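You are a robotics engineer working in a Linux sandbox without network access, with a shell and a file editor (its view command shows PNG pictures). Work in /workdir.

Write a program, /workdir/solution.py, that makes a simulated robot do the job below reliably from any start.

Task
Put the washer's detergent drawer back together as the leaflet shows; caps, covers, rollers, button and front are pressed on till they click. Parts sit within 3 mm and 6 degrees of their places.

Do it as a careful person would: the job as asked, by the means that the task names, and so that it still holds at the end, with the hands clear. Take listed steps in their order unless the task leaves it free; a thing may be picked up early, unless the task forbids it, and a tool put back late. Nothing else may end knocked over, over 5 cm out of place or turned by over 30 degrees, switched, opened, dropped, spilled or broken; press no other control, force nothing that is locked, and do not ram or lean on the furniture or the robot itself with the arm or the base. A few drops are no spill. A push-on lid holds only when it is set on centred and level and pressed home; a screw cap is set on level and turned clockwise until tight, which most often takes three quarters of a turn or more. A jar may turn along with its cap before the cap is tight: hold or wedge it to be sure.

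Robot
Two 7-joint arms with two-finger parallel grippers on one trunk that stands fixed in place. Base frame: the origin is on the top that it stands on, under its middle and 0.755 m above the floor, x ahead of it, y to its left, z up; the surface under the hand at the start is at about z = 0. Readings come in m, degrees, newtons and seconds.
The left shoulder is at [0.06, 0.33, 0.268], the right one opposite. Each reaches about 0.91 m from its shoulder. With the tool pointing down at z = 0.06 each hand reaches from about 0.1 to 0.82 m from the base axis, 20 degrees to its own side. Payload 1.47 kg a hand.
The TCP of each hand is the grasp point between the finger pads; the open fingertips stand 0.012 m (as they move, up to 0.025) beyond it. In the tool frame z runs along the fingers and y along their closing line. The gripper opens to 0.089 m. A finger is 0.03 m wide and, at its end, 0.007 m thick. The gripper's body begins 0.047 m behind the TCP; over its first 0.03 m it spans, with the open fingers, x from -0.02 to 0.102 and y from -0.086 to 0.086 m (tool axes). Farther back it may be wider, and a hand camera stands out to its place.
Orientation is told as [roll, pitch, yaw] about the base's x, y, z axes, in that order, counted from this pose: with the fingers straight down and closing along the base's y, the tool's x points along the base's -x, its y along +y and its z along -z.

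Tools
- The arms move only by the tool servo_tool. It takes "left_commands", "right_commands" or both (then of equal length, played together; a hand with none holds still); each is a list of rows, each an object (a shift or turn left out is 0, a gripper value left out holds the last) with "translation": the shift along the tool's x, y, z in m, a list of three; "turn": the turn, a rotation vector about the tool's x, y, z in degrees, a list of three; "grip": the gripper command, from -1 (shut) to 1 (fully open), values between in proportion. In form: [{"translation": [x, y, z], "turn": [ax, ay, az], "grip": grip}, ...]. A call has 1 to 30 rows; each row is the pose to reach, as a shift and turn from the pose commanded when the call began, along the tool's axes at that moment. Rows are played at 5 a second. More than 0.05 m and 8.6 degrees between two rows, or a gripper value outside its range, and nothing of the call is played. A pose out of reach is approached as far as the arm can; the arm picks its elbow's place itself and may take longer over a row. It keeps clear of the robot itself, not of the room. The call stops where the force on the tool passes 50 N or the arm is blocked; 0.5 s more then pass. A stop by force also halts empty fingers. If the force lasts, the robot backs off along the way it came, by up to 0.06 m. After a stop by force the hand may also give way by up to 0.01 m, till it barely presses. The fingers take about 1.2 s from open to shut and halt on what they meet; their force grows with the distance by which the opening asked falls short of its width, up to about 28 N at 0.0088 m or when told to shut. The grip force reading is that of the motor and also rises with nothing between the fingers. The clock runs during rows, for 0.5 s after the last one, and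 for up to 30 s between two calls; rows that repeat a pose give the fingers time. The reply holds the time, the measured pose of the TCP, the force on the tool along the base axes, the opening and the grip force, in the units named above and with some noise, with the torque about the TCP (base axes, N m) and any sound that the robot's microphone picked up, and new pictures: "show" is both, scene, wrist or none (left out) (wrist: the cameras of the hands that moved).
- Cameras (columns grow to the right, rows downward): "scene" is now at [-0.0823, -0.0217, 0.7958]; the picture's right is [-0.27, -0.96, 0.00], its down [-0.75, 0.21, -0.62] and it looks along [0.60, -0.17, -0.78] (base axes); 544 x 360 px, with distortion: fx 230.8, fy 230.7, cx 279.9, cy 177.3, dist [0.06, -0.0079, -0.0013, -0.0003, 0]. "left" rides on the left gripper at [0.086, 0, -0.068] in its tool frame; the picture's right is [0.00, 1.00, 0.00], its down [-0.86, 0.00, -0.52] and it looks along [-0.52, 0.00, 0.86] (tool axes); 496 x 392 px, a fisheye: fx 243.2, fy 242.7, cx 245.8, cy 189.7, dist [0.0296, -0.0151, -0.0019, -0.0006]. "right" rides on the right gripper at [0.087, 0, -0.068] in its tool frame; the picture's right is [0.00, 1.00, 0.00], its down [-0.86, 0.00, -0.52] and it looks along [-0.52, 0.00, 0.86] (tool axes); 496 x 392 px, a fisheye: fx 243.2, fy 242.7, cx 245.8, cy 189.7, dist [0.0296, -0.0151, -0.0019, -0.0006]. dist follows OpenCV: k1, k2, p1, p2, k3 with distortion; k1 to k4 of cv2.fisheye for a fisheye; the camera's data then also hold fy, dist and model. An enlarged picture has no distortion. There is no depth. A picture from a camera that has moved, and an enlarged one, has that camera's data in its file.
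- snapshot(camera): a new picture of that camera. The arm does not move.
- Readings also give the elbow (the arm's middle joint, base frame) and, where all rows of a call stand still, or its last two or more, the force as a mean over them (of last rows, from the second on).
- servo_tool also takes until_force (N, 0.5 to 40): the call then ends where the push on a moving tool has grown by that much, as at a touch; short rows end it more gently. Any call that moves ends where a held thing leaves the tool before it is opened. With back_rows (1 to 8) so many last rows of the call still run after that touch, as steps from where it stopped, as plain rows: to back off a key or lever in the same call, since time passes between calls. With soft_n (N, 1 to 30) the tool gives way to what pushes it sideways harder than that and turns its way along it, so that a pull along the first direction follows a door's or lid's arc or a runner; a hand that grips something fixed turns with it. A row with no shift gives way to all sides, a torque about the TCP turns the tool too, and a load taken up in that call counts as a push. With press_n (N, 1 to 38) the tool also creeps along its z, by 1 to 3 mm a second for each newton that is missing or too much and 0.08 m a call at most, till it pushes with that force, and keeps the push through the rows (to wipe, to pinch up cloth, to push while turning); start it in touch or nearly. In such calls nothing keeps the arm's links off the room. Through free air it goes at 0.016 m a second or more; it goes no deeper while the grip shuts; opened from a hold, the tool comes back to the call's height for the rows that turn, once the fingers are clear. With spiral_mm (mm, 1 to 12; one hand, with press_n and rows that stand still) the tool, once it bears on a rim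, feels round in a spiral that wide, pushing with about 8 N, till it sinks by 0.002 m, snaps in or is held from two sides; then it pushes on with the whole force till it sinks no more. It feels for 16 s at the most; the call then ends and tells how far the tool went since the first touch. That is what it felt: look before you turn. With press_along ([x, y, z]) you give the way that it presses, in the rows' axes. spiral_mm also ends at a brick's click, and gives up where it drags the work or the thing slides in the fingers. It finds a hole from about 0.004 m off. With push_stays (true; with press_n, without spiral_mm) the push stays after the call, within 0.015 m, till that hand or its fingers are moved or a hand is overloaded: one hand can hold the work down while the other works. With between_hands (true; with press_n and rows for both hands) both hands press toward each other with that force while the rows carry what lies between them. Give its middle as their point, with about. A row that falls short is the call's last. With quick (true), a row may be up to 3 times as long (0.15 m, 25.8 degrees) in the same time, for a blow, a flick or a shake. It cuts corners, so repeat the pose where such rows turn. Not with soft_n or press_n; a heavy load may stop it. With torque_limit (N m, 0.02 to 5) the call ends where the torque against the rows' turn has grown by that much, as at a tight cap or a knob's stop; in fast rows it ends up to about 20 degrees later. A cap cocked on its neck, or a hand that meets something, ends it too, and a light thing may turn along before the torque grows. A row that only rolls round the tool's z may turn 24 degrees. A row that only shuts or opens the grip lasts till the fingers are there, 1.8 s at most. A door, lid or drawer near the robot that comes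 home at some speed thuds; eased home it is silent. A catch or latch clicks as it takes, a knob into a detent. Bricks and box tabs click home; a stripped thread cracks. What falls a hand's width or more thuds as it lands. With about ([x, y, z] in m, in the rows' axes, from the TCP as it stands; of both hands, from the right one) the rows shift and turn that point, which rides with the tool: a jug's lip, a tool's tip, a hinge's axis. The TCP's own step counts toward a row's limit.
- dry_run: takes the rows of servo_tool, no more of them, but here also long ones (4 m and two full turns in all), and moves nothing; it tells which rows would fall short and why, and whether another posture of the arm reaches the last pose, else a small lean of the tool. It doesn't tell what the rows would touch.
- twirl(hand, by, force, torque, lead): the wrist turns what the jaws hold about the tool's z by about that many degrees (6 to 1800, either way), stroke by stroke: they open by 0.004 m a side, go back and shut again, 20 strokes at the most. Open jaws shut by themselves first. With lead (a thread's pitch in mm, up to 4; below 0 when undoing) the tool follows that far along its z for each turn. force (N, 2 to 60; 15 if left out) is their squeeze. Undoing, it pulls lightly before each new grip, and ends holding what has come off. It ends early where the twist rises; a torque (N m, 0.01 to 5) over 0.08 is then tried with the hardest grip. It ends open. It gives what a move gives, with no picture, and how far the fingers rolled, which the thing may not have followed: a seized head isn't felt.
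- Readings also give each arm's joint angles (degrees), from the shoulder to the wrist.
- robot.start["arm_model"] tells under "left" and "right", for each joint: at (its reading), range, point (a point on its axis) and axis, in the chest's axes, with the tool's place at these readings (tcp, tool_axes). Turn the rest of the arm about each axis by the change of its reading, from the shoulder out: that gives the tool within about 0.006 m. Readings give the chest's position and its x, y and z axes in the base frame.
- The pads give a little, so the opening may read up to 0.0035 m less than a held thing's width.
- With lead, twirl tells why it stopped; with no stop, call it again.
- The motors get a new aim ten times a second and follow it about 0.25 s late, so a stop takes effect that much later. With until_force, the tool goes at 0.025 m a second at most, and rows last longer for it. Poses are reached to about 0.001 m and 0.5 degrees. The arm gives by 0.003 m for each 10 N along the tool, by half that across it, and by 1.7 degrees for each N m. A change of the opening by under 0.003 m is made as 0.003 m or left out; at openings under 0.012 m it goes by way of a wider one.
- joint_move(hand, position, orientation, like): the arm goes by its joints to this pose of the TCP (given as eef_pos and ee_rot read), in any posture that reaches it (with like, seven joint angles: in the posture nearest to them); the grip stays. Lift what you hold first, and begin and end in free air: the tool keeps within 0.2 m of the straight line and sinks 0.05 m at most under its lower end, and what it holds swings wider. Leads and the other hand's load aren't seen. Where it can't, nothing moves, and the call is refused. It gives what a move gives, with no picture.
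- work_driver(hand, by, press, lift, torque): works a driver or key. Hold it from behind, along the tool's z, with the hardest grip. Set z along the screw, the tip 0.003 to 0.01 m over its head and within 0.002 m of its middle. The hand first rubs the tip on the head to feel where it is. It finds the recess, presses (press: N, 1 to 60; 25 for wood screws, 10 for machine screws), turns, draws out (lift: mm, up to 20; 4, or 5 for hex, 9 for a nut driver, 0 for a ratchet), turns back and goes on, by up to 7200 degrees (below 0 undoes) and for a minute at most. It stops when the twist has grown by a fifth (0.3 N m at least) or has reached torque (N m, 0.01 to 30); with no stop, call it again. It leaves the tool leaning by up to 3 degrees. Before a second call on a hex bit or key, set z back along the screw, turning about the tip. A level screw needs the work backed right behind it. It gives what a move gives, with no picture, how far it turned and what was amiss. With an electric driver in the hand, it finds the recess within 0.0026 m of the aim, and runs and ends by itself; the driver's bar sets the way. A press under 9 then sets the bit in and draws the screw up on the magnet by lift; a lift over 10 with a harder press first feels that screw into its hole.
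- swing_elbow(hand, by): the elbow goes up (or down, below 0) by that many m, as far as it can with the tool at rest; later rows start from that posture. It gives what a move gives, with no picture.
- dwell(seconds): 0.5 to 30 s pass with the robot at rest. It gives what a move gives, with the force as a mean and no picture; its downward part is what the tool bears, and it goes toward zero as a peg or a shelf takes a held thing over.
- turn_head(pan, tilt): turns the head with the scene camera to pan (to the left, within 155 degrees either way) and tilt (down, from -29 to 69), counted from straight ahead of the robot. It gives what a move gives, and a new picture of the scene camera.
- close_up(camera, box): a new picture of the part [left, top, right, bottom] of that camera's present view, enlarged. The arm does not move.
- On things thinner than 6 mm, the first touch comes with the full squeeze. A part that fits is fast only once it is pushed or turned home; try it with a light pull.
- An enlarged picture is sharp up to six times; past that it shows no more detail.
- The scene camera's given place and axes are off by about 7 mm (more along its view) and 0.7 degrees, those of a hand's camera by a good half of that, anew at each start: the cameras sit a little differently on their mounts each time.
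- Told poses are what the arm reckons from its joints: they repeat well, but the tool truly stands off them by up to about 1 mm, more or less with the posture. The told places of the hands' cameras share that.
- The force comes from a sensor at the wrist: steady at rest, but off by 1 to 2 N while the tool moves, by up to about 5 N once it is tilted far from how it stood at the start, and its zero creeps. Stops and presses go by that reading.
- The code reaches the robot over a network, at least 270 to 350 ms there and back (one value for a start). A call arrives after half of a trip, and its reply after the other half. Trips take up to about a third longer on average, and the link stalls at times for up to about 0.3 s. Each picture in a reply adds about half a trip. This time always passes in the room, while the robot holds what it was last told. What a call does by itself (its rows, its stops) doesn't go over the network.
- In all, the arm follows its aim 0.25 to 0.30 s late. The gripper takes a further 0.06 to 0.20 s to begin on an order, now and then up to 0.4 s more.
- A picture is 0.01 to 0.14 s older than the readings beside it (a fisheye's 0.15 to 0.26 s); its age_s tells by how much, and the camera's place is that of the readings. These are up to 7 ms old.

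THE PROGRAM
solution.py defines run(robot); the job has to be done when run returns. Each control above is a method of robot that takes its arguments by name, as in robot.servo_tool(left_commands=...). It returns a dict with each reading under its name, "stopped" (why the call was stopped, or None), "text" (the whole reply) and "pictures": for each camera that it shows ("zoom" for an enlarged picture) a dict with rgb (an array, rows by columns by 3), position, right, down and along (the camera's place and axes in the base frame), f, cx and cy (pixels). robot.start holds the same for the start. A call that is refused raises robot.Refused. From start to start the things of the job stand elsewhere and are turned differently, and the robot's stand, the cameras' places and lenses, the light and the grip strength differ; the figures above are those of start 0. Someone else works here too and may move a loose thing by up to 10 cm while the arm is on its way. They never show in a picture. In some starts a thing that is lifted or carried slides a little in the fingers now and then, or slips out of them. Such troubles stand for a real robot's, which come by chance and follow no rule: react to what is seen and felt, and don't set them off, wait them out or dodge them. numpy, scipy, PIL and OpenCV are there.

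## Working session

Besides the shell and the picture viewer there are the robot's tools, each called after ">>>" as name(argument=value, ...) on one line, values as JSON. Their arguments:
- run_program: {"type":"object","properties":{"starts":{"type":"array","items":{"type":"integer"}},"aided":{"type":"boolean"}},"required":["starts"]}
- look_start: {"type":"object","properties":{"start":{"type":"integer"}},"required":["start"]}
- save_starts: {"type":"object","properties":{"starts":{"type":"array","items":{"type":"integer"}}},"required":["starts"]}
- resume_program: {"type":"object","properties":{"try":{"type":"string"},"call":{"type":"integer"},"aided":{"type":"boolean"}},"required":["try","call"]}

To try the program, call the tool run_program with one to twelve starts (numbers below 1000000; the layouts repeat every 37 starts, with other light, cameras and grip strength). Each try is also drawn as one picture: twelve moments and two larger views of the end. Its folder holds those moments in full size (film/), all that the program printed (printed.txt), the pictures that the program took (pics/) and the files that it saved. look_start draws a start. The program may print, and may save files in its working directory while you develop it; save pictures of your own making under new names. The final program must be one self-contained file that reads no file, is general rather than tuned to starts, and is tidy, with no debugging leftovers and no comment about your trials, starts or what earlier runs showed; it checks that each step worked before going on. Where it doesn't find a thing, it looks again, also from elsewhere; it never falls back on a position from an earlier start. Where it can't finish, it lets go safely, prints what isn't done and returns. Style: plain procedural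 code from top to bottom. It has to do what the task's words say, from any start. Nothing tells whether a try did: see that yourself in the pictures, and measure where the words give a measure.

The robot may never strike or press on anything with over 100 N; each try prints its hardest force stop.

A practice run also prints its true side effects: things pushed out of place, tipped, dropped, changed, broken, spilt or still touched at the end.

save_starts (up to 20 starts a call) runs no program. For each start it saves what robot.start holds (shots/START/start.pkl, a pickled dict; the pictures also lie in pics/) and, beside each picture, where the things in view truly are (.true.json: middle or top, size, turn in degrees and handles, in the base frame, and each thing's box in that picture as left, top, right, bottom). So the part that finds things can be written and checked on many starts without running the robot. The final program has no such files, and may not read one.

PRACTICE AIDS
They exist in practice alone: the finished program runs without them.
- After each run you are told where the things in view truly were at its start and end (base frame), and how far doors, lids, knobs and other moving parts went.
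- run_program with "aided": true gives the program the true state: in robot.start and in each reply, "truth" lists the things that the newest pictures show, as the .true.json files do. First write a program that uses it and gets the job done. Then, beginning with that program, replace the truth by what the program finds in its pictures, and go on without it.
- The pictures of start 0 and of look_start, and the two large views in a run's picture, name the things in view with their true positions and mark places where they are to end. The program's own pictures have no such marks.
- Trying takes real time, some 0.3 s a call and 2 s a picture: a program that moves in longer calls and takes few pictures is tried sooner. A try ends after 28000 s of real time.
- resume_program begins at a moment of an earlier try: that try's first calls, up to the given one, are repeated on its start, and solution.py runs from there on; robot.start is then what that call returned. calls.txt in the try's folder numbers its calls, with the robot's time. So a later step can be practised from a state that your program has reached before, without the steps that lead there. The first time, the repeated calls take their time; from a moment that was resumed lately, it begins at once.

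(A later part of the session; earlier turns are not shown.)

```bash
cd /workdir; cat src/a_shapes.py src/b_arms.py
```

```text
"""Puts the washer's detergent drawer back together.

Lengths are in mm, angles in degrees, and poses are 4 x 4 matrices in the robot's base frame.
Every thing is found by laying a model of its edges over the camera pictures. A check that fails
raises RuntimeError; the part is then looked for again, and its step is repeated.
"""
import cv2
import numpy as np
from numpy.linalg import inv, norm
from scipy.spatial import cKDTree
from scipy.spatial.transform import Rotation

# ---------------------------------------------------------------------------------- frames

X, Y, Z = np.eye(3)


def frame(at=(0, 0, 0), turn=(0, 0, 0)):
    """The pose (or stack of poses) with this origin and this rotation vector."""
    at, turn = np.asarray(at, float), np.asarray(turn, float)
    pose = np.zeros(np.broadcast_shapes(at.shape, turn.shape)[:-1] + (4, 4))
    pose[..., :3, :3] = Rotation.from_rotvec(turn, degrees=True).as_matrix()
    pose[..., :3, 3] = at
    pose[..., 3, 3] = 1
    return pose


def spin(angle):
    return frame(turn=angle * Z)


def carry(pose, points):
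    return np.asarray(points, float) @ pose[:3, :3].T + pose[:3, 3]


def raised(pose, height):
    return frame(height * Z) @ pose


def turn_of(pose):
    return Rotation.from_matrix(pose[:3, :3]).as_rotvec(degrees=True)


def yaw_of(pose):
    return np.degrees(np.arctan2(pose[1, 0], pose[0, 0]))


def tilt_of(pose):
    return np.degrees(np.arccos(np.clip(pose[2, 2], -1, 1)))


def angle_between(a, b):
    return np.degrees(np.arccos(np.clip(unit(a) @ unit(b), -1, 1)))


def aligning(a, b):
    """The shortest turn that takes the direction a to b."""
    axis = np.cross(a, b)
    return frame(turn=angle_between(a, b) * unit(axis if norm(axis) > 1e-6 else np.cross(a, X + 2 * Y)))


def about(point, motion):
    """The motion with its turn taken about this point."""
    return frame(point) @ motion @ frame(-np.asarray(point))


def bearing(angle):
    return np.array([np.cos(np.radians(angle)), np.sin(np.radians(angle)), 0])


def unit(vectors):
    return vectors / np.maximum(norm(vectors, axis=-1, keepdims=True), 1e-9)


# ---------------------------------------------------------------------------------- shapes


def box(x0, x1, y0, y1, z0, z1):
    return [min(x0, x1), min(y0, y1), z0], [max(x0, x1), max(y0, y1), z1]


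def drum(x, y, radius, z0, z1, top_radius=None):
    return x, y, radius, top_radius or radius, z0, z1


def inside(shape, points, margin=0.0):
    """Which points lie in the shape grown by the margin."""
    points = points[:, None]
    low, high = shape["boxes"][:, 0] - margin, shape["boxes"][:, 1] + margin
    x, y, r0, r1, z0, z1 = shape["drums"].T
    z = points[..., 2]
    radius = r0 + (r1 - r0) * np.clip((z - z0) / (z1 - z0), 0, 1) + margin
    in_drum = (np.hypot(points[..., 0] - x, points[..., 1] - y) < radius) & (z > z0 - margin) & (z < z1 + margin)
    return ((points > low) & (points < high)).all(2).any(1) | in_drum.any(1)


def screened(shape, points, eye, shrink=0.15):
    """Which points the shape hides from the eye."""
    ray = eye - points
    ray = np.where(np.abs(ray) < 1e-6, 1e-6, ray)[:, None]
    points = points[:, None]
    a, b = (shape["boxes"][:, 0] + shrink - points) / ray, (shape["boxes"][:, 1] - shrink - points) / ray
    enter, leave = np.minimum(a, b).max(2), np.maximum(a, b).min(2)
    hidden = ((enter < leave) & (leave > 0) & (enter < 1)).any(1)
    x, y, r0, r1, z0, z1 = shape["drums"].T
    dx, dy = points[..., 0] - x, points[..., 1] - y
    square, mixed = ray[..., 0] ** 2 + ray[..., 1] ** 2, dx * ray[..., 0] + dy * ray[..., 1]
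    gap = mixed ** 2 - square * (dx ** 2 + dy ** 2 - (np.minimum(r0, r1) - shrink) ** 2)
    root = np.sqrt(np.maximum(gap, 0))
    a, b = (z0 + shrink - points[..., 2]) / ray[..., 2], (z1 - shrink - points[..., 2]) / ray[..., 2]
    enter = np.maximum((-mixed - root) / square, np.minimum(a, b))
    leave = np.minimum((-mixed + root) / square, np.maximum(a, b))
    return hidden | ((gap > 0) & (enter < leave) & (leave > 0) & (enter < 1)).any(1)


def steps(start, end, step):
    count = max(1, int(round(abs(end - start) / step)))
    return start + (np.arange(count) + 0.5) * (end - start) / count


def solid(boxes=(), drums=(), rings=(), step=1.5):
    """A shape made of boxes and upright drums, with points along its outer edges and on its skin."""
    shape = {"boxes": np.array(boxes, float).reshape(-1, 2, 3), "drums": np.array(drums, float).reshape(-1, 6)}
    points, along, skin = [], [], []
    for corners in shape["boxes"]:
        for axis in range(3):
            a, b = (axis + 1) % 3, (axis + 2) % 3
            run = steps(*corners[:, axis], step)
            across = [0.2 * (i * np.eye(3)[a] + j * np.eye(3)[b]) for i in (-1, 1) for j in (-1, 1)]
            for at_a in corners[:, a]:
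                for at_b in corners[:, b]:
                    edge = np.zeros((len(run), 3))
                    edge[:, axis], edge[:, a], edge[:, b] = run, at_a, at_b
                    edge = edge[sum(inside(shape, edge + shift).astype(int) for shift in across) == 1]
                    points.append(edge)
                    along.append(np.tile(np.eye(3)[axis], (len(edge), 1)))
        spans = [np.linspace(low, high, 2 + int((high - low) / (3 * step))) for low, high in corners.T]
        skin.append(np.stack(np.meshgrid(*spans), -1).reshape(-1, 3))
    circles = list(rings)
    for x, y, r0, r1, z0, z1 in shape["drums"]:
        circles += [(x, y, r0, z0), (x, y, r1, z1)]
        skin += [[x, y, z] + r0 * bearing(angle)[None] for z in np.linspace(z0, z1, 2 + int((z1 - z0) / (3 * step)))
                 for angle in range(0, 360, 30)]
    for x, y, radius, z in dict.fromkeys(circles):
        outward = np.array([bearing(angle) for angle in steps(0, 360, 57 * step / max(radius, 5))])
        edge = [x, y, z] + radius * outward
        if (x, y, radius, z) not in rings:
            free = ~inside(shape, edge + 0.3 * outward, 0.05)
            edge, outward = edge[free], outward[free]
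        points.append(edge)
        along.append(np.cross(Z, outward))
    skin = np.vstack(skin)
    shape.update(points=np.vstack(points), along=np.vstack(along), step=step, skin=skin[~inside(shape, skin, -0.3)],
                 middle=(skin.min(0) + skin.max(0)) / 2, radius=norm(np.ptp(skin, axis=0)) / 2)
    return shape


def walls(length, width, height, thick, floor):
    return [box(-length, length, -width, width, 0, floor)] + [
        wall for side in (-1, 1) for wall in (box(-length, length, side * width, side * (width - thick), 0, height),
                                              box(side * length, side * (length - thick), -width, width, 0, height))]


def drawer_shape():
    """The drawer: x runs toward its front, y to the left."""
    boxes, drums = walls(100, 78, 42, 3, 4) + [box(100, 123, -70, 70, 0, 4.5)], []
    for side in (-1, 1):
        boxes += [box(-100, 100, 28 * side, 31 * side, 0, 42), box(-8, -5, 31 * side, 75 * side, 0, 30),
                  box(-129, -100, 44 * side, 74 * side, 0, 23.5)]
        for x, y, foot, top in (-116, 59 * side, 23.5, 39), (112, 55 * side, 4, 34):
            drums += [drum(x, y, 4, foot, top - 2), drum(x, y, 4, top - 2, top, 2.5)]
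        for x, y, half in (-70, 0, 28), (20, 0, 28), (-55, -53, 22):
            for rib in (-1, 1):
                span = y + side * half, y + side * (half - 4)
                boxes += [box(x + 1.9 * rib, x + 4.9 * rib, *span, 3, 38), box(x + 3.7 * rib, x + 4.9 * rib, *span, 3, 42)]
    drums += [drum(-65, 53, 11, 3, 33), drum(-65, 53, 5, 33, 45), drum(-65, 53, 5, 45, 47, 3.5)]
    return solid(boxes, drums, step=2)


def divider_shape(half):
    return solid([box(-1.5, 1.5, -half, half, 4, 38), box(-1.5, 1.5, 3 - half, half - 3, 0, 4),
                  box(-1.5, 1.5, -12.8, 12.8, 38, 60)], step=1)


DRAWER = drawer_shape()
NARROW_DIVIDER, WIDE_DIVIDER = divider_shape(21.15), divider_shape(27.15)
CUP = solid(walls(50, 21.4, 52, 2.4, 2.4) + [box(-6, -3.6, -19, 19, 41, 52)],
            [drum(-28, 0, 5, 2.4, 40), drum(-28, 0, 5, 40, 42, 3.5)])
CAP = solid(drums=[drum(0, 0, 9, 0, 60.5), drum(0, 0, 9, 60.5, 62, 7.5)], rings=[(0, 0, 9.05, 39.5), (0, 0, 5.6, 0)], step=1)
COVER = solid([box(-25, 25, -18.5, 18.5, 0, 7), box(-28, 28, -21.5, 21.5, 7, 9.5), box(-15, 15, -2, 2, 9.5, 26)], step=1)
BUTTON = solid(drums=[drum(0, 0, 11, 0, 17.6), drum(0, 0, 15, 17.6, 26.7), drum(0, 0, 15, 26.7, 28, 13.6)], step=1)
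ROLLER = solid(drums=[drum(0, 0, 12, 0, 14)], rings=[(0, 0, 5.3, 0), (0, 0, 5.3, 14)], step=1)
FRONT = solid([box(-11, 11, -88, 88, 0, 70)], step=2)
TRAY = solid(walls(115, 130, 11, 4, 5), step=2)
HOLDER = solid([box(-6, 6, -16, 16, 0, 12)])
LEAFLET = solid([box(-150, 150, -210, 210, -4, 0)], step=5)


def fingertip(width):
    """How far the fingertips stand beyond the TCP at this opening."""
    return np.sqrt(55 ** 2 - (width / 2 - 8.9) ** 2) - 29.7


def hand_boxes(width):
    """The body, camera, fingers and knuckles of a hand, in its tool frame."""
    tip, boxes = fingertip(width), [box(-20, 20, -50, 50, -80, -47), box(-42, 42, -52, 52, -290, -80), box(20, 102, -22, 22, -110, -47)]
    for side in (-1, 1):
        for thick, begin, end in (7, 0, 13), (13, 13, 36), (22, 36, 52), (38, 52, 66), (46, 66, 90):
            boxes.append(box(-15, 15, side * width / 2, side * (width / 2 + thick), tip - end, tip - begin))
    return boxes


# ---------------------------------------------------------------------------------- arms

SHOULDER = {"left": np.array([60, 330, 268.0]), "right": np.array([60, -330, 268.0])}
FINGERS_DOWN = np.diag([-1.0, 1, -1, 1])
FULL_WIDTH = 88.8
HAND = "right"  # the one that fits the parts

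link = {}       # the robot and its latest readings
aims = {}       # the pose that each hand is commanded to
lenses = {}     # for each camera: a whole picture, its told place, the correction to that, and its colour cast


def ask(name, **arguments):
    reply = getattr(link["robot"], name)(**arguments)
    link.update(reply)
    link["clicks"] += "snap" in str(reply.get("heard"))
    return reply


def tool(hand):
    pose = frame(1000 * np.array(link[hand + "_eef_pos"]))
    pose[:3, :3] = Rotation.from_euler("xyz", link[hand + "_ee_rot"], degrees=True).as_matrix()
    return pose @ FINGERS_DOWN


def opening(hand):
    return 1000 * link[hand + "_width"]


def tool_pose(at, yaw, lean=0):
    """Fingers down, turned by the yaw, then leaning their tips toward the camera's side."""
    return frame(at) @ spin(yaw) @ frame(turn=lean * Y) @ FINGERS_DOWN


def outward(hand, at):
    return np.degrees(np.arctan2(at[1] - SHOULDER[hand][1], at[0] - SHOULDER[hand][0]))


def stance(hand, pose):
    """A tool pose as place, lean and yaw, the yaw counted so that no path crosses the wrist's stop."""
    axis = np.cross(-Z, pose[:3, 2])
    lean = unit(axis) * np.degrees(np.arctan2(norm(axis), -pose[2, 2]))
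    stop = outward(hand, pose[:3, 3])
    yaw = (yaw_of(frame(turn=-lean) @ pose @ FINGERS_DOWN) - stop) % 360 + stop
    return np.r_[pose[:3, 3], lean, yaw]


def lean_of(pose):
    return angle_between(pose[:3, 2], -Z)


def drawn_back(pose, distance):
    return pose @ frame(-distance * Z)


def wrist(hand, pose):
    """The middle of the wrist, which sits beside the tool's axis, toward the shoulder."""
    arm = SHOULDER[hand] - carry(pose, -247 * Z)
    return SHOULDER[hand] - arm + 76 * unit(arm - (arm @ pose[:3, 2]) * pose[:3, 2])


def reaches(hand, pose):
    return 200 < norm(wrist(hand, pose) - SHOULDER[hand]) < 632 and 30 < stance(hand, pose)[6] - outward(hand, pose[:3, 3]) < 330


def grip_value(width):
    return float(np.clip(2 * width / FULL_WIDTH - 1, -1, 1))


def route(hand, start, goals, pace=35, rest=0):
    """Poses at most pace mm apart that lead through the goals, with rest more at each."""
    path, here = [], stance(hand, start)
    for goal in goals:
        change = stance(hand, goal) - here
        count = int(max(1, np.ceil(norm(change[:3]) / pace), np.ceil((norm(change[3:6]) + abs(change[6])) / min(8, 2 * pace))))
        for step in here + change * np.arange(1, count + 1)[:, None] / count:
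            path.append(frame(step[:3], step[3:6]) @ spin(step[6]) @ FINGERS_DOWN)
        path += path[-1:] * rest
        here = here + change
    return path


def rows_for(hand, path):
    return [{"translation": (step[:3, 3] / 1000).tolist(), "turn": turn_of(step).tolist()} for step in inv(aims[hand]) @ np.array(path)]


def passable(hand, *goals):
    """Whether the arm could follow the tool through the goals."""
    path = route(hand, aims[hand], goals)
    rows = rows_for(hand, path[::-1 - len(path) // 30][::-1])
    return "fall short" not in link["robot"].dry_run(**{hand + "_commands": rows})["text"]


def play(paths, width=None, **options):
    """Takes each hand along its list of poses. Returns whether that was ended by the touch that the options ask for."""
    while any(paths.values()):
        count = min(next((i for i, pose in enumerate(path[:30]) if norm(turn_of(inv(aims[hand]) @ pose)) > 165), min(30, len(path)))
                    for hand, path in paths.items())
        commands = {hand + "_commands": rows_for(hand, path[:count]) for hand, path in paths.items()}
        for rows in commands.values() if width is not None else []:
            rows[0]["grip"] = grip_value(width)
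        stopped = ask("servo_tool", **commands, **options)["stopped"]
        touched = "as much as was asked" in str(stopped)
        for hand, path in paths.items():
            aims[hand] = halted_at(hand, [aims[hand]] + path[:count]) if touched else tool(hand) if stopped else path[count - 1]
        if touched:
            return True
        if stopped:
            raise RuntimeError(stopped)
        paths = {hand: path[count:] for hand, path in paths.items()}
    return False


def move(hand, *goals, pace=35, rest=1, **options):
    return play({hand: route(hand, aims[hand], goals, pace, rest)}, **options)


def halted_at(hand, path):
    """Where a stop has left the commanded pose: on the path, abreast of the tool."""
    between = [a @ frame(share * (inv(a) @ b)[:3, 3], share * turn_of(inv(a) @ b))
               for a, b in zip(path, path[1:]) for share in np.linspace(0, 1, 21)]
    nearest = min(between, key=lambda pose: offset(pose, tool(hand)))
    return nearest if offset(nearest, tool(hand)) < 4 else tool(hand)


def offset(pose, other):
    return norm(pose[:3, 3] - other[:3, 3]) + norm(turn_of(inv(pose) @ other))


def trim_aim(hand):
    """In free air the tool stands at its commanded pose, so their difference is an error in the reckoning."""
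    error = inv(aims[hand]) @ tool(hand)
    share = 0.3 if offset(np.eye(4), error) < 2 else 1
    aims[hand] = aims[hand] @ frame(share * error[:3, 3], share * turn_of(error))


def force(hand):
    return np.array(link[hand + "_contact_force"])


def set_fingers(hand, width):
    ask("servo_tool", **{hand + "_commands": [{"grip": grip_value(width)}] * 3})


def unfold(hand, at):
    """Brings the arm into its elbow-up posture, with the camera on the far side of the hand."""
    swing = outward(hand, at) * (1 if hand == "right" else -1)
    ask("joint_move", hand=hand, position=(np.array(at) / 1000).tolist(), orientation=[0, 0, 180],
        like=[swing, 0, 0, 90, 0, 90, swing])
    aims[hand] = tool(hand)


# ---------------------------------------------------------------------------------- pictures


def camera_pose(picture):
    pose = frame(1000 * np.array(picture["position"]))
    pose[:3, :3] = Rotation.from_matrix(np.c_[picture["right"], picture["down"], picture["along"]]).as_matrix()
    return pose


def robot_parts():
    """Shapes and poses of the hands and arms, for what they hide."""
    parts = []
    for hand in SHOULDER:
        pose = tool(hand)
        parts.append(({"boxes": np.array(hand_boxes(opening(hand))), "drums": np.zeros((0, 6))}, pose))
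        joints = [SHOULDER[hand] * [1, 1, 0], SHOULDER[hand], 1000 * np.array(link[hand + "_elbow"]), carry(pose, -247 * Z)]
        for a, b in zip(joints, joints[1:]):
            limb = frame(a)
            limb[:3, :3] = Rotation.align_vectors([b - a], [Z])[0].as_matrix()
            parts.append(({"boxes": np.zeros((0, 2, 3)), "drums": np.array([drum(0, 0, 80, -50, norm(b - a) + 50)])}, limb))
    return parts


def look(camera, point, radius):
    """A close-up of the ball around the point."""
    lens = lenses[camera]
    whole = lens["picture"]
    ray = carry(inv((tool(camera) if camera in SHOULDER else np.eye(4)) @ lens["place"] @ lens["correction"]), point)
    spread = np.arctan2(norm(ray[:2]), ray[2]) + np.arctan(radius / norm(ray)) * np.array([-1, 1])
    if whole["model"] != "fisheye":
        spread = np.tan(spread.clip(-1.2, 1.2))
    spread = whole["f"] * spread * (1 + whole["dist"][0] * spread ** 2 + whole["dist"][1] * spread ** 4)
    half = np.clip(np.ptp(spread) / 2, 42, 150)
    size = np.array(whole["rgb"].shape[1::-1])
    middle = np.clip([whole["cx"], whole["cy"]] + spread.mean() * unit(ray[:2]), half, size - half)
    corners = [int(value) for value in np.r_[middle - half, middle + half]]
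    picture = ask("close_up", camera=camera, box=corners)["pictures"]["zoom"]
    return {"rgb": np.asarray(picture["rgb"]), "f": picture["f"], "centre": np.array([picture["cx"], picture["cy"]]),
            "told": camera_pose(picture), "camera": camera, "robot": robot_parts()}


def viewpoint(point, distance, yaw, slant, lean=0):
    """The tool pose from which the camera sees the point at this distance and slant from the vertical."""
    pose = tool_pose((0, 0, 0), yaw, lean)
    eye = point + distance * (np.cos(np.radians(slant)) * Z - np.sin(np.radians(slant)) * bearing(yaw))
    return frame(eye - carry(pose, lenses[HAND]["place"][:3, 3])) @ pose


def connect(robot):
    link.clear()
    link.update(robot.start, robot=robot, clicks=0)
    aims.update({hand: tool(hand) for hand in SHOULDER})
    pictures = dict(robot.start["pictures"], **ask("turn_head", pan=-16, tilt=52)["pictures"])
    for camera, picture in pictures.items():
        lenses[camera] = {"picture": picture, "place": inv(aims.get(camera, np.eye(4))) @ camera_pose(picture),
                          "correction": np.eye(4), "white": np.array([1.1, 1, 0.9])}
```

```bash
cd /workdir; cat src/c_vision.py src/d_things.py
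```

```text
# ---------------------------------------------------------------------------------- seeing

# Ranges of hue, saturation and value.
COLOURS = {
    "blue": ((193, 245), (0.12, 2), (0.06, 2)), "yellow": ((37, 78), (0.27, 2), (0.12, 2)),
    "orange": ((19, 40), (0.33, 2), (0.33, 2)), "red": ((-20, 16), (0.42, 2), (0.12, 2)),
    "teal": ((147, 196), (0.27, 2), (0.1, 2)), "grey": ((-99, 399), (-1, 0.26), (0.17, 0.8)),
    "black": ((-99, 399), (-1, 0.3), (-1, 0.47)), "white": ((-99, 399), (-1, 0.24), (0.27, 2)),
    "green": ((95, 150), (0.2, 2), (0.08, 2))}
LEVEL = np.array([1, 1, 0, 0, 0, 1])


def eye_pose(view):
    return view["told"] @ lenses[view["camera"]]["correction"]


def project(view, points):
    seen = carry(inv(eye_pose(view)), points)
    return view["centre"] + view["f"] * seen[..., :2] / np.maximum(seen[..., 2:], 1)


def rays(view, pixels):
    return np.c_[(pixels - view["centre"]) / view["f"], np.ones(len(pixels))] @ eye_pose(view)[:3, :3].T


def pixel_size(view, point):
    return carry(inv(eye_pose(view)), point)[2] / view["f"]


def in_picture(view, pixels, border=6):
    return ((pixels > border) & (pixels < np.array(view["rgb"].shape[1::-1]) - 1 - border)).all(-1)


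def smooth(view):
    if "smooth" not in view:
        view["smooth"] = cv2.GaussianBlur(view["rgb"].astype(np.float32), (0, 0), 0.9)
    return view["smooth"]


def likeness(view, colour):
    """For each pixel: 1 if it has this colour, 0.5 if it may have it in shade or glare, else 0."""
    if colour not in view:
        picture = smooth(view) / np.float32(255 * lenses[view["camera"]]["white"])
        hue, saturation, value = cv2.split(cv2.cvtColor(picture, cv2.COLOR_RGB2HSV))
        beyond = np.array([np.maximum(low - channel, channel - high) / soft for channel, (low, high), soft
                           in zip(((hue + 60) % 360 - 60, saturation, value), COLOURS[colour], (6, 0.1, 0.1))])
        view[colour] = sum(np.clip(give - beyond, 0, 1).prod(0) for give in (0.5, 1.8)) / 2
    return view[colour]


def edge_distances(view):
    """For each of eight directions, how many pixels it is to the next edge that faces that way."""
    if "edges" not in view:
        gx, gy = (cv2.Sobel(smooth(view), cv2.CV_32F, 1 - i, i, scale=1 / 4) for i in (0, 1))
        xx, xy, yy = (cv2.GaussianBlur((a * b).sum(2), (0, 0), 0.8) for a, b in ((gx, gx), (gx, gy), (gy, gy)))
        strength, angle = np.hypot(xx - yy, 2 * xy) ** 0.5, np.arctan2(2 * xy, xx - yy) / 2
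        rows, columns = np.indices(strength.shape, dtype=np.float32)
        ridge = strength > max(5, 2.5 * np.median(strength))
        for side in (-1, 1):
            ridge &= strength >= cv2.remap(strength, columns + side * np.cos(angle), rows + side * np.sin(angle), cv2.INTER_LINEAR)
        view["edges"] = np.array([cv2.distanceTransform(
            1 - (ridge & (np.cos(2 * (angle - way * np.pi / 8)) > 0.7)).astype(np.uint8), cv2.DIST_L2, 3) for way in range(8)])
    return view["edges"]


def in_sight(view, points, others):
    """Which points lie in the picture, hidden neither by the robot nor by the other things."""
    eye = eye_pose(view)[:3, 3]
    seen = in_picture(view, project(view, points))
    for shape, pose in view["robot"] + list(others):
        back = inv(pose)
        if not inside(shape, carry(back, eye[None]))[0]:
            seen[seen] = ~screened(shape, carry(back, points[seen]), carry(back, eye))
    return seen


def outline(shape, pose, view, others=(), most=700):
    """The shape's visible edge points (in its own frame), their pixels and the edges' normals in the picture."""
    eye = carry(inv(pose), eye_pose(view)[:3, 3])
    points, along = [shape["points"]], [shape["along"]]
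    for x, y, r0, r1, z0, z1 in shape["drums"][shape["drums"][:, 2] == shape["drums"][:, 3]]:
        toward = np.degrees(np.arctan2(eye[1] - y, eye[0] - x))
        half = np.degrees(np.arccos(min(1, r0 / (1e-6 + np.hypot(eye[0] - x, eye[1] - y)))))
        for side in (-1, 1):
            points.append(np.array([[x, y, z] for z in steps(z0, z1, shape["step"])]) + r0 * bearing(toward + side * half))
            along.append(np.tile(Z, (len(points[-1]), 1)))
    points, along = np.vstack(points), np.vstack(along)
    keep = np.flatnonzero(in_picture(view, project(view, carry(pose, points)))
                          & (norm(np.cross(along, unit(points - eye)), axis=1) > 0.25))
    keep = keep[::1 + len(keep) // (2 * most)]
    keep = keep[~screened(shape, points[keep], eye)]
    keep = keep[in_sight(view, carry(pose, points[keep]), others)]
    pixels = project(view, carry(pose, points[keep]))
    run = unit(project(view, carry(pose, points[keep] + 0.3 * along[keep])) - pixels)
    return points[keep], pixels, run[:, ::-1] * [-1, 1]


def probes(shape, pose, view, others=(), most=130):
    """Edge points with their directions, and points just inside and just outside the shape's image."""
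    points, pixels, normals = outline(shape, pose, view, others, most)
    eye, points = eye_pose(view), carry(pose, points)
    ways = np.arctan2(normals[:, 1], normals[:, 0])
    across = normals @ eye[:3, :2].T
    size = pixel_size(view, carry(pose, shape["middle"]))
    beside = []
    for gap, wanted in (max(1.2, 1.2 * size), True), (max(2.5, 3 * size), False):
        both = np.vstack([points + gap * across, points - gap * across])
        far = carry(inv(pose), 3 * both - 2 * eye[:3, 3])
        beside.append(both[screened(shape, far, carry(inv(pose), eye[:3, 3]), 0) == wanted])
    inner, outer = beside[0][::2], beside[1]
    return points, ways, inner, outer[in_sight(view, outer, others)]


def agreement(view, colour, probe, motions, tolerance):
    """How well edges and colour bear out the probes after each of these motions."""
    points, ways, inner, outer = probe
    if min(len(points), len(inner)) < 6:
        return np.zeros(len(motions))
    to_eye = (inv(eye_pose(view)) @ motions)[:, :3].astype(np.float32)
    seen = to_eye[:, :, :3] @ np.vstack([points, inner, outer]).T.astype(np.float32) + to_eye[:, :, 3:]
    scale = view["f"] / np.maximum(seen[:, 2], 1)
    height, width = view["rgb"].shape[:2]
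    columns = (seen[:, 0] * scale + (view["centre"][0] + 0.5)).clip(0, width - 1).astype(np.int32)
    rows = (seen[:, 1] * scale + (view["centre"][1] + 0.5)).clip(0, height - 1).astype(np.int32)
    count, turn = len(points), to_eye[:, :2, :3] @ eye_pose(view)[:3, :2]
    roll = np.arctan2(turn[:, 1, :1] - turn[:, 0, 1:], turn[:, 0, :1] + turn[:, 1, 1:])
    ways = ((ways + roll) * (8 / np.pi) + 16.5).astype(np.int32) & 7
    reach = max(1.5, tolerance / pixel_size(view, points.mean(0)))
    on_edge = np.maximum(0, 1 - (edge_distances(view)[ways, rows[:, :count], columns[:, :count]] / reach) ** 2).mean(1)
    like = likeness(view, colour)[rows[:, count:], columns[:, count:]]
    return on_edge + 0.6 * like[:, :len(inner)].mean(1) - 0.4 * like[:, len(inner):].sum(1) / max(1, len(outer))


def nudged(basis, twists):
    """The motions that shift and turn by these twists along and about the axes of the basis."""
    return basis @ frame(twists[..., :3], twists[..., 3:]) @ inv(basis)


def hunt(shape, colour, pose, views, slack, basis=None, others=(), tries=700):
    """The pose near the given one that agrees best with the views; slack says how far each of six motions may go."""
    basis = frame(carry(pose, shape["middle"])) if basis is None else basis
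    dice, slack = np.random.default_rng(0), np.asarray(slack, float)
    marks = [probes(shape, pose, view, others) for view in views]
    sway = max(slack[:3].max(), np.radians(slack[3:].max()) * shape["radius"] / 2)
    twists = np.zeros((1, 6))
    for scale in 1, 0.4, 0.16, 0.07:
        twists = np.vstack([twists, twists[dice.integers(len(twists), size=tries)] + scale * slack * dice.normal(size=(tries, 6))])
        motions = nudged(basis, twists)
        score = np.mean([agreement(view, colour, probe, motions, 0.7 * scale * sway) for view, probe in zip(views, marks)], 0)
        score -= 0.01 * ((twists / np.maximum(slack, 1e-6)) ** 2).sum(1)
        twists = twists[np.argsort(-score)[:12]]
    return nudged(basis, twists[0]) @ pose


def match(shape, pose, view, others, reach):
    """For each visible edge point, the picture's edge within reach (pixels): points, pixels, normals and weights."""
    points, pixels, normals = outline(shape, pose, view, others)
    if not len(points):
        return points, pixels, normals, np.zeros(0)
    offsets = np.arange(-reach - 1.5, reach + 1.6, 0.5)
    profile = 0
    for aside in -3, -1.5, 0, 1.5, 3:
        spots = ((pixels + aside * normals[:, ::-1] * [1, -1])[:, None] + offsets[:, None] * normals[:, None]).astype(np.float32)
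        profile = profile + cv2.remap(smooth(view), spots[..., 0], spots[..., 1], cv2.INTER_LINEAR, borderMode=cv2.BORDER_REPLICATE) / 5
    slope = norm(profile[:, 4:] - profile[:, :-4], axis=2)
    offsets = offsets[3:-3]
    peaks = np.where((slope[:, 1:-1] > slope[:, :-2]) & (slope[:, 1:-1] >= slope[:, 2:]), slope[:, 1:-1], 0)
    best, each = (peaks * np.exp(-1.4 * (offsets / reach) ** 2)).argmax(1), np.arange(len(points))
    before, top, after = (slope[each, best + i] for i in range(3))
    found = offsets[best] + np.clip(0.25 * (before - after) / np.minimum(before - 2 * top + after, -1e-6), -0.25, 0.25)
    return points, pixels + found[:, None] * normals, normals, np.clip((peaks[each, best] - 4) / 10, 0, 1)


def solve(pose, views, matches, slack, basis, scatter, lens_slack=np.zeros(6)):
    """The twist of the thing, and of the camera on its mount, that lays the edge points best on their matches."""
    slack = np.r_[slack, lens_slack]
    free, twist = slack > 0, np.zeros(12)
    for _ in range(5):
        normal, pull = np.diag(1 / slack[free] ** 2), -twist[free] / slack[free] ** 2
        for view, (points, pixels, normals, weights) in zip(views, matches):
            to_eye = inv(eye_pose(view) @ frame(twist[6:9], twist[9:]))
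            seen = carry(to_eye @ nudged(basis, twist[:6]) @ pose, points)
            flat, axes = seen[:, :2] / seen[:, 2:], to_eye @ basis
            miss = ((pixels - view["centre"] - view["f"] * flat) * normals).sum(1)
            slope = view["f"] / seen[:, 2:] * np.c_[normals, -(normals * flat).sum(1)]
            change = np.c_[slope @ axes[:3, :3], np.radians(np.cross(seen - axes[:3, 3], slope) @ axes[:3, :3]),
                           -slope, -np.radians(np.cross(seen, slope))][:, free]
            weights = weights / (1 + (miss / scatter) ** 2) * min(1, 150 / max(1, len(miss)))
            normal, pull = normal + change.T @ (weights[:, None] * change), pull + change.T @ (weights * miss)
        twist[free] += np.linalg.solve(normal, pull)
    return twist


def refine(shape, pose, views, slack, basis=None, others=()):
    """Draws the pose onto the edges in the views."""
    basis = frame(carry(pose, shape["middle"])) if basis is None else basis
    fitted = pose
    for reach in 1.5, 0.9, 0.6:
        pixels = [max(2 + reach, reach / pixel_size(view, carry(pose, shape["middle"]))) for view in views]
        matches = [match(shape, fitted, view, others, within) for view, within in zip(views, pixels)]
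        fitted = nudged(basis, solve(pose, views, matches, slack, basis, np.mean(pixels) / 4)[:6]) @ pose
    return fitted


def support(shape, colour, pose, views, others=()):
    """From 0 to 1, the share of the shape's visible edges that the views show, lessened where its colour is missing."""
    shares, counts = [], []
    for view in views:
        near = max(1, 0.5 / pixel_size(view, carry(pose, shape["middle"])))
        points, pixels, normals, weights = match(shape, pose, view, others, 2.5 * near)
        inner = probes(shape, pose, view, others)[2]
        if min(len(points), len(inner)) >= 12:
            miss = norm(pixels - project(view, carry(pose, points)), axis=1)
            columns, rows = np.round(project(view, inner)).astype(int).clip(0, np.array(view["rgb"].shape[1::-1]) - 1).T
            coloured = likeness(view, colour)[rows, columns].mean()
            shares.append(np.mean(np.minimum(1, 2 * weights) * (miss < near)) * min(1, coloured / 0.72))
            counts.append(len(points))
    return float(np.average(shares, weights=counts)) if shares else 0.0


def fit(shape, colour, pose, views, slack, basis=None, others=()):
    """The best pose near the given one, and its support."""
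    pose = refine(shape, hunt(shape, colour, pose, views, slack, basis, others), views, slack, basis, others)
    return pose, support(shape, colour, pose, views, others)


def patches(view, colour, radius, grid):
    """Lines of sight, about grid mm apart, through each patch of the colour that is large enough for this radius."""
    ahead = rays(view, np.array([view["rgb"].shape[1::-1]]) / 2)[0]
    size = eye_pose(view)[2, 3] / max(0.3, -ahead[2]) / view["f"]
    stride = max(1, int(grid / size))
    mask = cv2.morphologyEx((likeness(view, colour) > 0.7).astype(np.uint8), cv2.MORPH_OPEN, np.ones((2, 2)))
    _, labels, stats, _ = cv2.connectedComponentsWithStats(cv2.dilate(mask, np.ones((stride + 2, stride + 2))))
    for label in 1 + np.argsort(-stats[1:, cv2.CC_STAT_AREA])[:14]:
        if stats[label, cv2.CC_STAT_AREA] * size ** 2 > 0.12 * radius ** 2:
            sights = rays(view, stride * np.argwhere(labels[::stride, ::stride] == label)[:, ::-1])
            yield sights[sights[:, 2] < -0.2]


def candidates(shape, colour, view, heights, attitudes, rolls, others, within, most):
    """Poses at which the shape may lie, with its middle at one of the heights and in the circle (point, radius) within.
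    attitudes(sight) lists the ways it may be turned; each is also rolled about the line of sight by the rolls."""
    grid, eye, found = np.clip(shape["radius"] / 9, 2.5, 7), eye_pose(view)[:3, 3], []
    for sights in patches(view, colour, shape["radius"], grid):
        for height in heights:
            spots = eye + sights * ((height - eye[2]) / sights[:, 2:])
            spots = spots[norm((spots - within[0])[:, :2], axis=1) < within[1]]
            spots = spots[in_sight(view, spots, others)]
            if len(spots) < 3:
                continue
            spots = spots[::1 + len(spots) * len(rolls) // 8000]
            centre = spots[norm(spots - spots.mean(0), axis=1).argmin()]
            sight = unit(centre - eye)
            motions = (frame(spots)[:, None] @ frame(turn=np.outer(rolls, sight)) @ frame(-centre)).reshape(-1, 4, 4)
            for attitude in attitudes(sight):
                pose = frame(centre) @ attitude @ frame(-shape["middle"])
                score = agreement(view, colour, probes(shape, pose, view, most=70), motions, 1.3 * grid)
                found += [(score[i], motions[i] @ pose) for i in np.argsort(-score)[:3]]
    chosen = []
    for _, pose in sorted(found, key=lambda entry: -entry[0]):
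        if len(chosen) < most and all(apart(shape, pose, other) > 3 * grid for other in chosen):
            chosen.append(pose)
    return chosen


def apart(shape, pose, other):
    """How far the shape's skin at most lies from where it is in the other pose."""
    points = shape["skin"][::1 + len(shape["skin"]) // 40]
    return norm(carry(pose, points) - carry(other, points), axis=1).max()


# ---------------------------------------------------------------------------------- the things

things = {}     # by name: shape, colour, pose (None while unknown) and, for parts, how they are fitted
held = {}       # the part in the hand: its name, its hold (the tool's pose in its frame) and the opening


def thing(shape, colour, repeat):
    """repeat: the turn about its z after which it looks the same (0 if it is round)."""
    return {"shape": shape, "colour": colour, "repeat": repeat, "pose": None, "host": None, "fitted": False}


def part(shape, colour, repeat, host, seat, entry, grip, pinches, rests, heel=0, gape=None):
    """seat: its place on its host. entry: the height over the seat at which it meets the host.
    grip: how it is held for fitting: fingertips' place, yaw and width.
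    pinches: where else it can be held: an axis to close along and the box between the pads.
    rests: how it can be set down: its upward axis, the turns it still needs then, and how far it may tilt.
    heel: half its length, if it goes in one end first. gape: the fingers' opening for pressing it, if it has to click."""
    return dict(thing(shape, colour, repeat), host=host, seat=frame(seat), entry=entry, grip=grip, pinches=pinches,
                rests=rests, heel=heel, gape=gape, clicked=False, missed=[])


def divider(shape, colour, x, y):
    half = shape["boxes"][0, 1, 1]
    pinches = [(0, box(-1.5, 1.5, -12.8, 12.8, 38, 60)), (1, box(-1.5, 1.5, -12.8, 12.8, 40, 60)),
               (0, box(-1.5, 1.5, -half, half, 4, 38)), (1, box(-1.5, 1.5, -half, half, 4, 38)), (2, box(-1.5, 1.5, -12.8, 12.8, 0, 60))]
    return part(shape, colour, 180, "drawer", (x, y, 4), 38, ((0, 0, 41), 90, 3), pinches, [(Z, 0, 1), (X, 1, 80), (-X, 1, 80)])


def cup(colour, y):
    body = box(-50, 50, -21.4, 21.4, 0, 52)
    rests = [(Z, 0, 20), (X, 1, 6), (-X, 1, 6), (Y, 2, 20), (-Y, 2, 20), (-Z, 2, 20)]
    return part(CUP, colour, 360, "drawer", (46, y, 4), 38, ((0, 0, 40.5), 0, 42.8), [(1, body), (2, body)], rests, heel=50)


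def cap(colour):
    pinches = [(1, box(-1.5, 1.5, -9, 9, 2, 60)), (2, box(-6, 6, -6, 6, 0, 62))]
    return part(CAP, colour, 0, colour + " cup", (-28, 0, 8), 34, ((0, 0, 46), 0, 18), pinches, [(Z, 0, 1), (X, 1, 6), (-X, 1, 6)], gape=0)


def cover(colour):
    plate, tab = box(-28, 28, -21.5, 21.5, 7, 9.5), box(-15, 15, -2, 2, 9.5, 26)
    pinches = [(0, plate), (1, plate), (0, tab), (1, tab), (2, box(-15, 15, -2, 2, 0, 26))]
    rests = [(Z, 0, 55)] + [(axis, 1, 45) for axis in (X, -X, Y, -Y)] + [(-Z, 2, 45)]
    return part(COVER, colour, 180, colour + " cup", (22, 0, 45), 7, ((0, 0, 11), 0, 4), pinches, rests, heel=25, gape=0)


def button():
    pinches = [(1, box(-1.5, 1.5, -15, 15, 17.6, 26.7)), (1, box(-1.5, 1.5, -11, 11, 0, 17)), (2, box(-8, 8, -8, 8, 0, 28))]
    rests = [(Z, 0, 15), (X, 1, 15), (-X, 1, 15), (-Z, 2, 15)]
    return part(BUTTON, "orange", 0, "drawer", (-65, 53, 34), 13, ((0, 0, 13), 0, 30), pinches, rests, gape=0)


def roller(y):
    pinches = [(1, box(-1.5, 1.5, -12, 12, 0, 14)), (2, box(-8, 8, -8, 8, 0, 14))]
    rests = [(Z, 0, 30), (-Z, 0, 30), (X, 1, 3), (-X, 1, 3)]
    return part(ROLLER, "black", 0, "drawer", (-116, y, 24), 15, ((0, 0, 1.5), 0, 24), pinches, rests, gape=11)


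def front():
    body = box(-11, 11, -88, 88, 0, 70)
    rests = [(Z, 0, 1), (Y, 1, 1), (-Y, 1, 1), (X, 2, 20), (-X, 2, 20), (-Z, 2, 1)]
    return part(FRONT, "white", 360, "drawer", (112, 0, 5), 29, ((0, 0, 46), 90, 22), [(0, body), (2, body)], rests, gape=0)


def parts_in_order():
    """The parts, in the leaflet's order."""
    return {"red divider": divider(NARROW_DIVIDER, "red", -55, -53), "grey divider": divider(WIDE_DIVIDER, "grey", -70, 0),
            "teal divider": divider(WIDE_DIVIDER, "teal", 20, 0), "blue cup": cup("blue", 53), "yellow cup": cup("yellow", -53),
            "blue cap": cap("blue"), "yellow cap": cap("yellow"), "blue cover": cover("blue"), "yellow cover": cover("yellow"),
            "button": button(), "left roller": roller(59), "right roller": roller(-59), "front": front()}


def others(*names):
    """Shapes and poses of all known things but the named ones."""
    return [(one["shape"], one["pose"]) for name, one in things.items() if name not in names and one["pose"] is not None]


def riders(name):
    """The parts that have been fitted to this thing, and to those."""
    return [rider for other, one in things.items() if one["host"] == name and one["fitted"] for rider in [other] + riders(other)]


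def set_pose(name, pose):
    """Notes where the thing is now; what is fitted to it goes along."""
    for rider in riders(name):
        things[rider]["pose"] = pose @ inv(things[name]["pose"]) @ things[rider]["pose"]
    things[name]["pose"] = pose


def centre(name):
    return carry(things[name]["pose"], things[name]["shape"]["middle"])


def seat(name):
    return things[things[name]["host"]]["pose"] @ things[name]["seat"]


def at_seat(name):
    """Whether the part is where it belongs, but for the last press."""
    one = things[name]
    error = inv(seat(name)) @ one["pose"]
    repeat = one["repeat"] or 1
    return (norm(carry(error, one["shape"]["middle"]) - one["shape"]["middle"]) < (2.5 if one["gape"] is None else 4)
            and tilt_of(error) < 5 and abs((yaw_of(error) + repeat / 2) % repeat - repeat / 2) < 5)


def floor_at(point):
    """The height of the table, or of the tray's or drawer's floor, under the point."""
    for shape, pose in others():
        if (shape is TRAY or shape is DRAWER) and (np.abs(carry(inv(pose), point)[:2]) < shape["boxes"][0, 1, :2]).all():
            return shape["boxes"][0, 1, 2]
    return 0


def settled(name, pose):
    """The pose without what is noise or makes no difference: flat where it is nearly flat, and a round part's y level."""
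    one = things[name]
    shape, middle = one["shape"], carry(pose, one["shape"]["middle"])
    if shape is ROLLER and tilt_of(pose) > 90:
        pose = pose @ about(shape["middle"], frame(turn=180 * X))
    if not one["repeat"] and 3.5 < tilt_of(pose) < 176.5:
        pose = pose @ spin(np.degrees(np.arctan2(pose[2, 1], pose[2, 0])))
    upward = max(np.vstack([pose[:3, :3].T, -pose[:3, :3].T]), key=lambda axis: axis[2])
    if angle_between(upward, Z) < 3.5:
        pose = about(middle, aligning(upward, Z)) @ pose
    gap = carry(pose, shape["skin"])[:, 2].min() - floor_at(middle)
    return raised(pose, -gap) if gap < 2.5 else pose


def obstacles(*names):
    """Points on all known things but the named ones, floors left out."""
    points = np.vstack([np.zeros((0, 3))] + [carry(pose, shape["skin"]) for shape, pose in others(*names)])
    return points[points[:, 2] > 5.6]


def clearance(pose, width, points, hand=HAND):
    """The gap between the hand and wrist at this tool pose and the nearest of the points, 20 at the most."""
    gap = norm(points - wrist(hand, pose), axis=1).min(initial=85) - 65
    points, boxes = carry(inv(pose), points), np.array(hand_boxes(width))
    points = points[(points[:, 2] < 45) & (np.abs(points[:, 1]) < 110) & (np.abs(points[:, 0] - 30) < 92)][:, None]
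    return np.maximum(boxes[:, 0] - points, points - boxes[:, 1]).max(2).min(initial=gap)


def lowest(pose, width):
    """The height of the hand's lowest point at this tool pose, with a margin for all but the fingers."""
    heights = (np.array(hand_boxes(width)) * pose[2, :3]).min(1).sum(1)
    return pose[2, 3] + min(heights[:3].min() - 6, heights[3:].min())


# ---------------------------------------------------------------------------------- travelling


def overhead(*poses):
    """The height of the TCP at which the hand, and what it holds, passes over all parts in each of these poses."""
    top = max([75] + [carry(pose, shape["skin"])[:, 2].max() for shape, pose in others("leaflet", held.get("name"))])
    bottoms = [lowest(pose, 40) - pose[2, 3] for pose in poses]
    if held:
        bottoms += [carry(pose @ inv(held["hold"]), things[held["name"]]["shape"]["skin"])[:, 2].min() - pose[2, 3] for pose in poses]
    return top + 13 - min(bottoms)


def aloft(pose, height=None):
    """The pose, raised to this height if it is lower; without one, so far that it is over all parts."""
    return raised(pose, max(0, (height or overhead(pose)) - pose[2, 3]))


def go(*goals, **options):
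    """Moves the working hand and keeps track of what it holds. Returns whether it touched something."""
    try:
        touched = move(HAND, *goals, **options)
    finally:
        if held:
            things[held["name"]]["pose"] = tool(HAND) @ inv(held["hold"])
    if held and opening(HAND) < held["width"] - 1.5:
        raise RuntimeError("it has slipped out of the fingers")
    return touched


def travel(goal, width=None):
    """Goes up till it is over all parts, across, and down to the goal."""
    here, way = aims[HAND], [goal]
    if norm(here[:2, 3] - goal[:2, 3]) + norm(turn_of(inv(here) @ goal)) > 12:
        height = overhead(here, *route(HAND, here, way))
        way = [aloft(here, height)] * int(here[2, 3] < height - 1) + [aloft(goal, height)] * int(goal[2, 3] < height - 1) + way
    go(*way, width=width, pace=24 if held else 42)
    missed = offset(goal, tool(HAND))
    trim_aim(HAND)
    if missed > 8:
        raise RuntimeError("the arm has fallen short")
```

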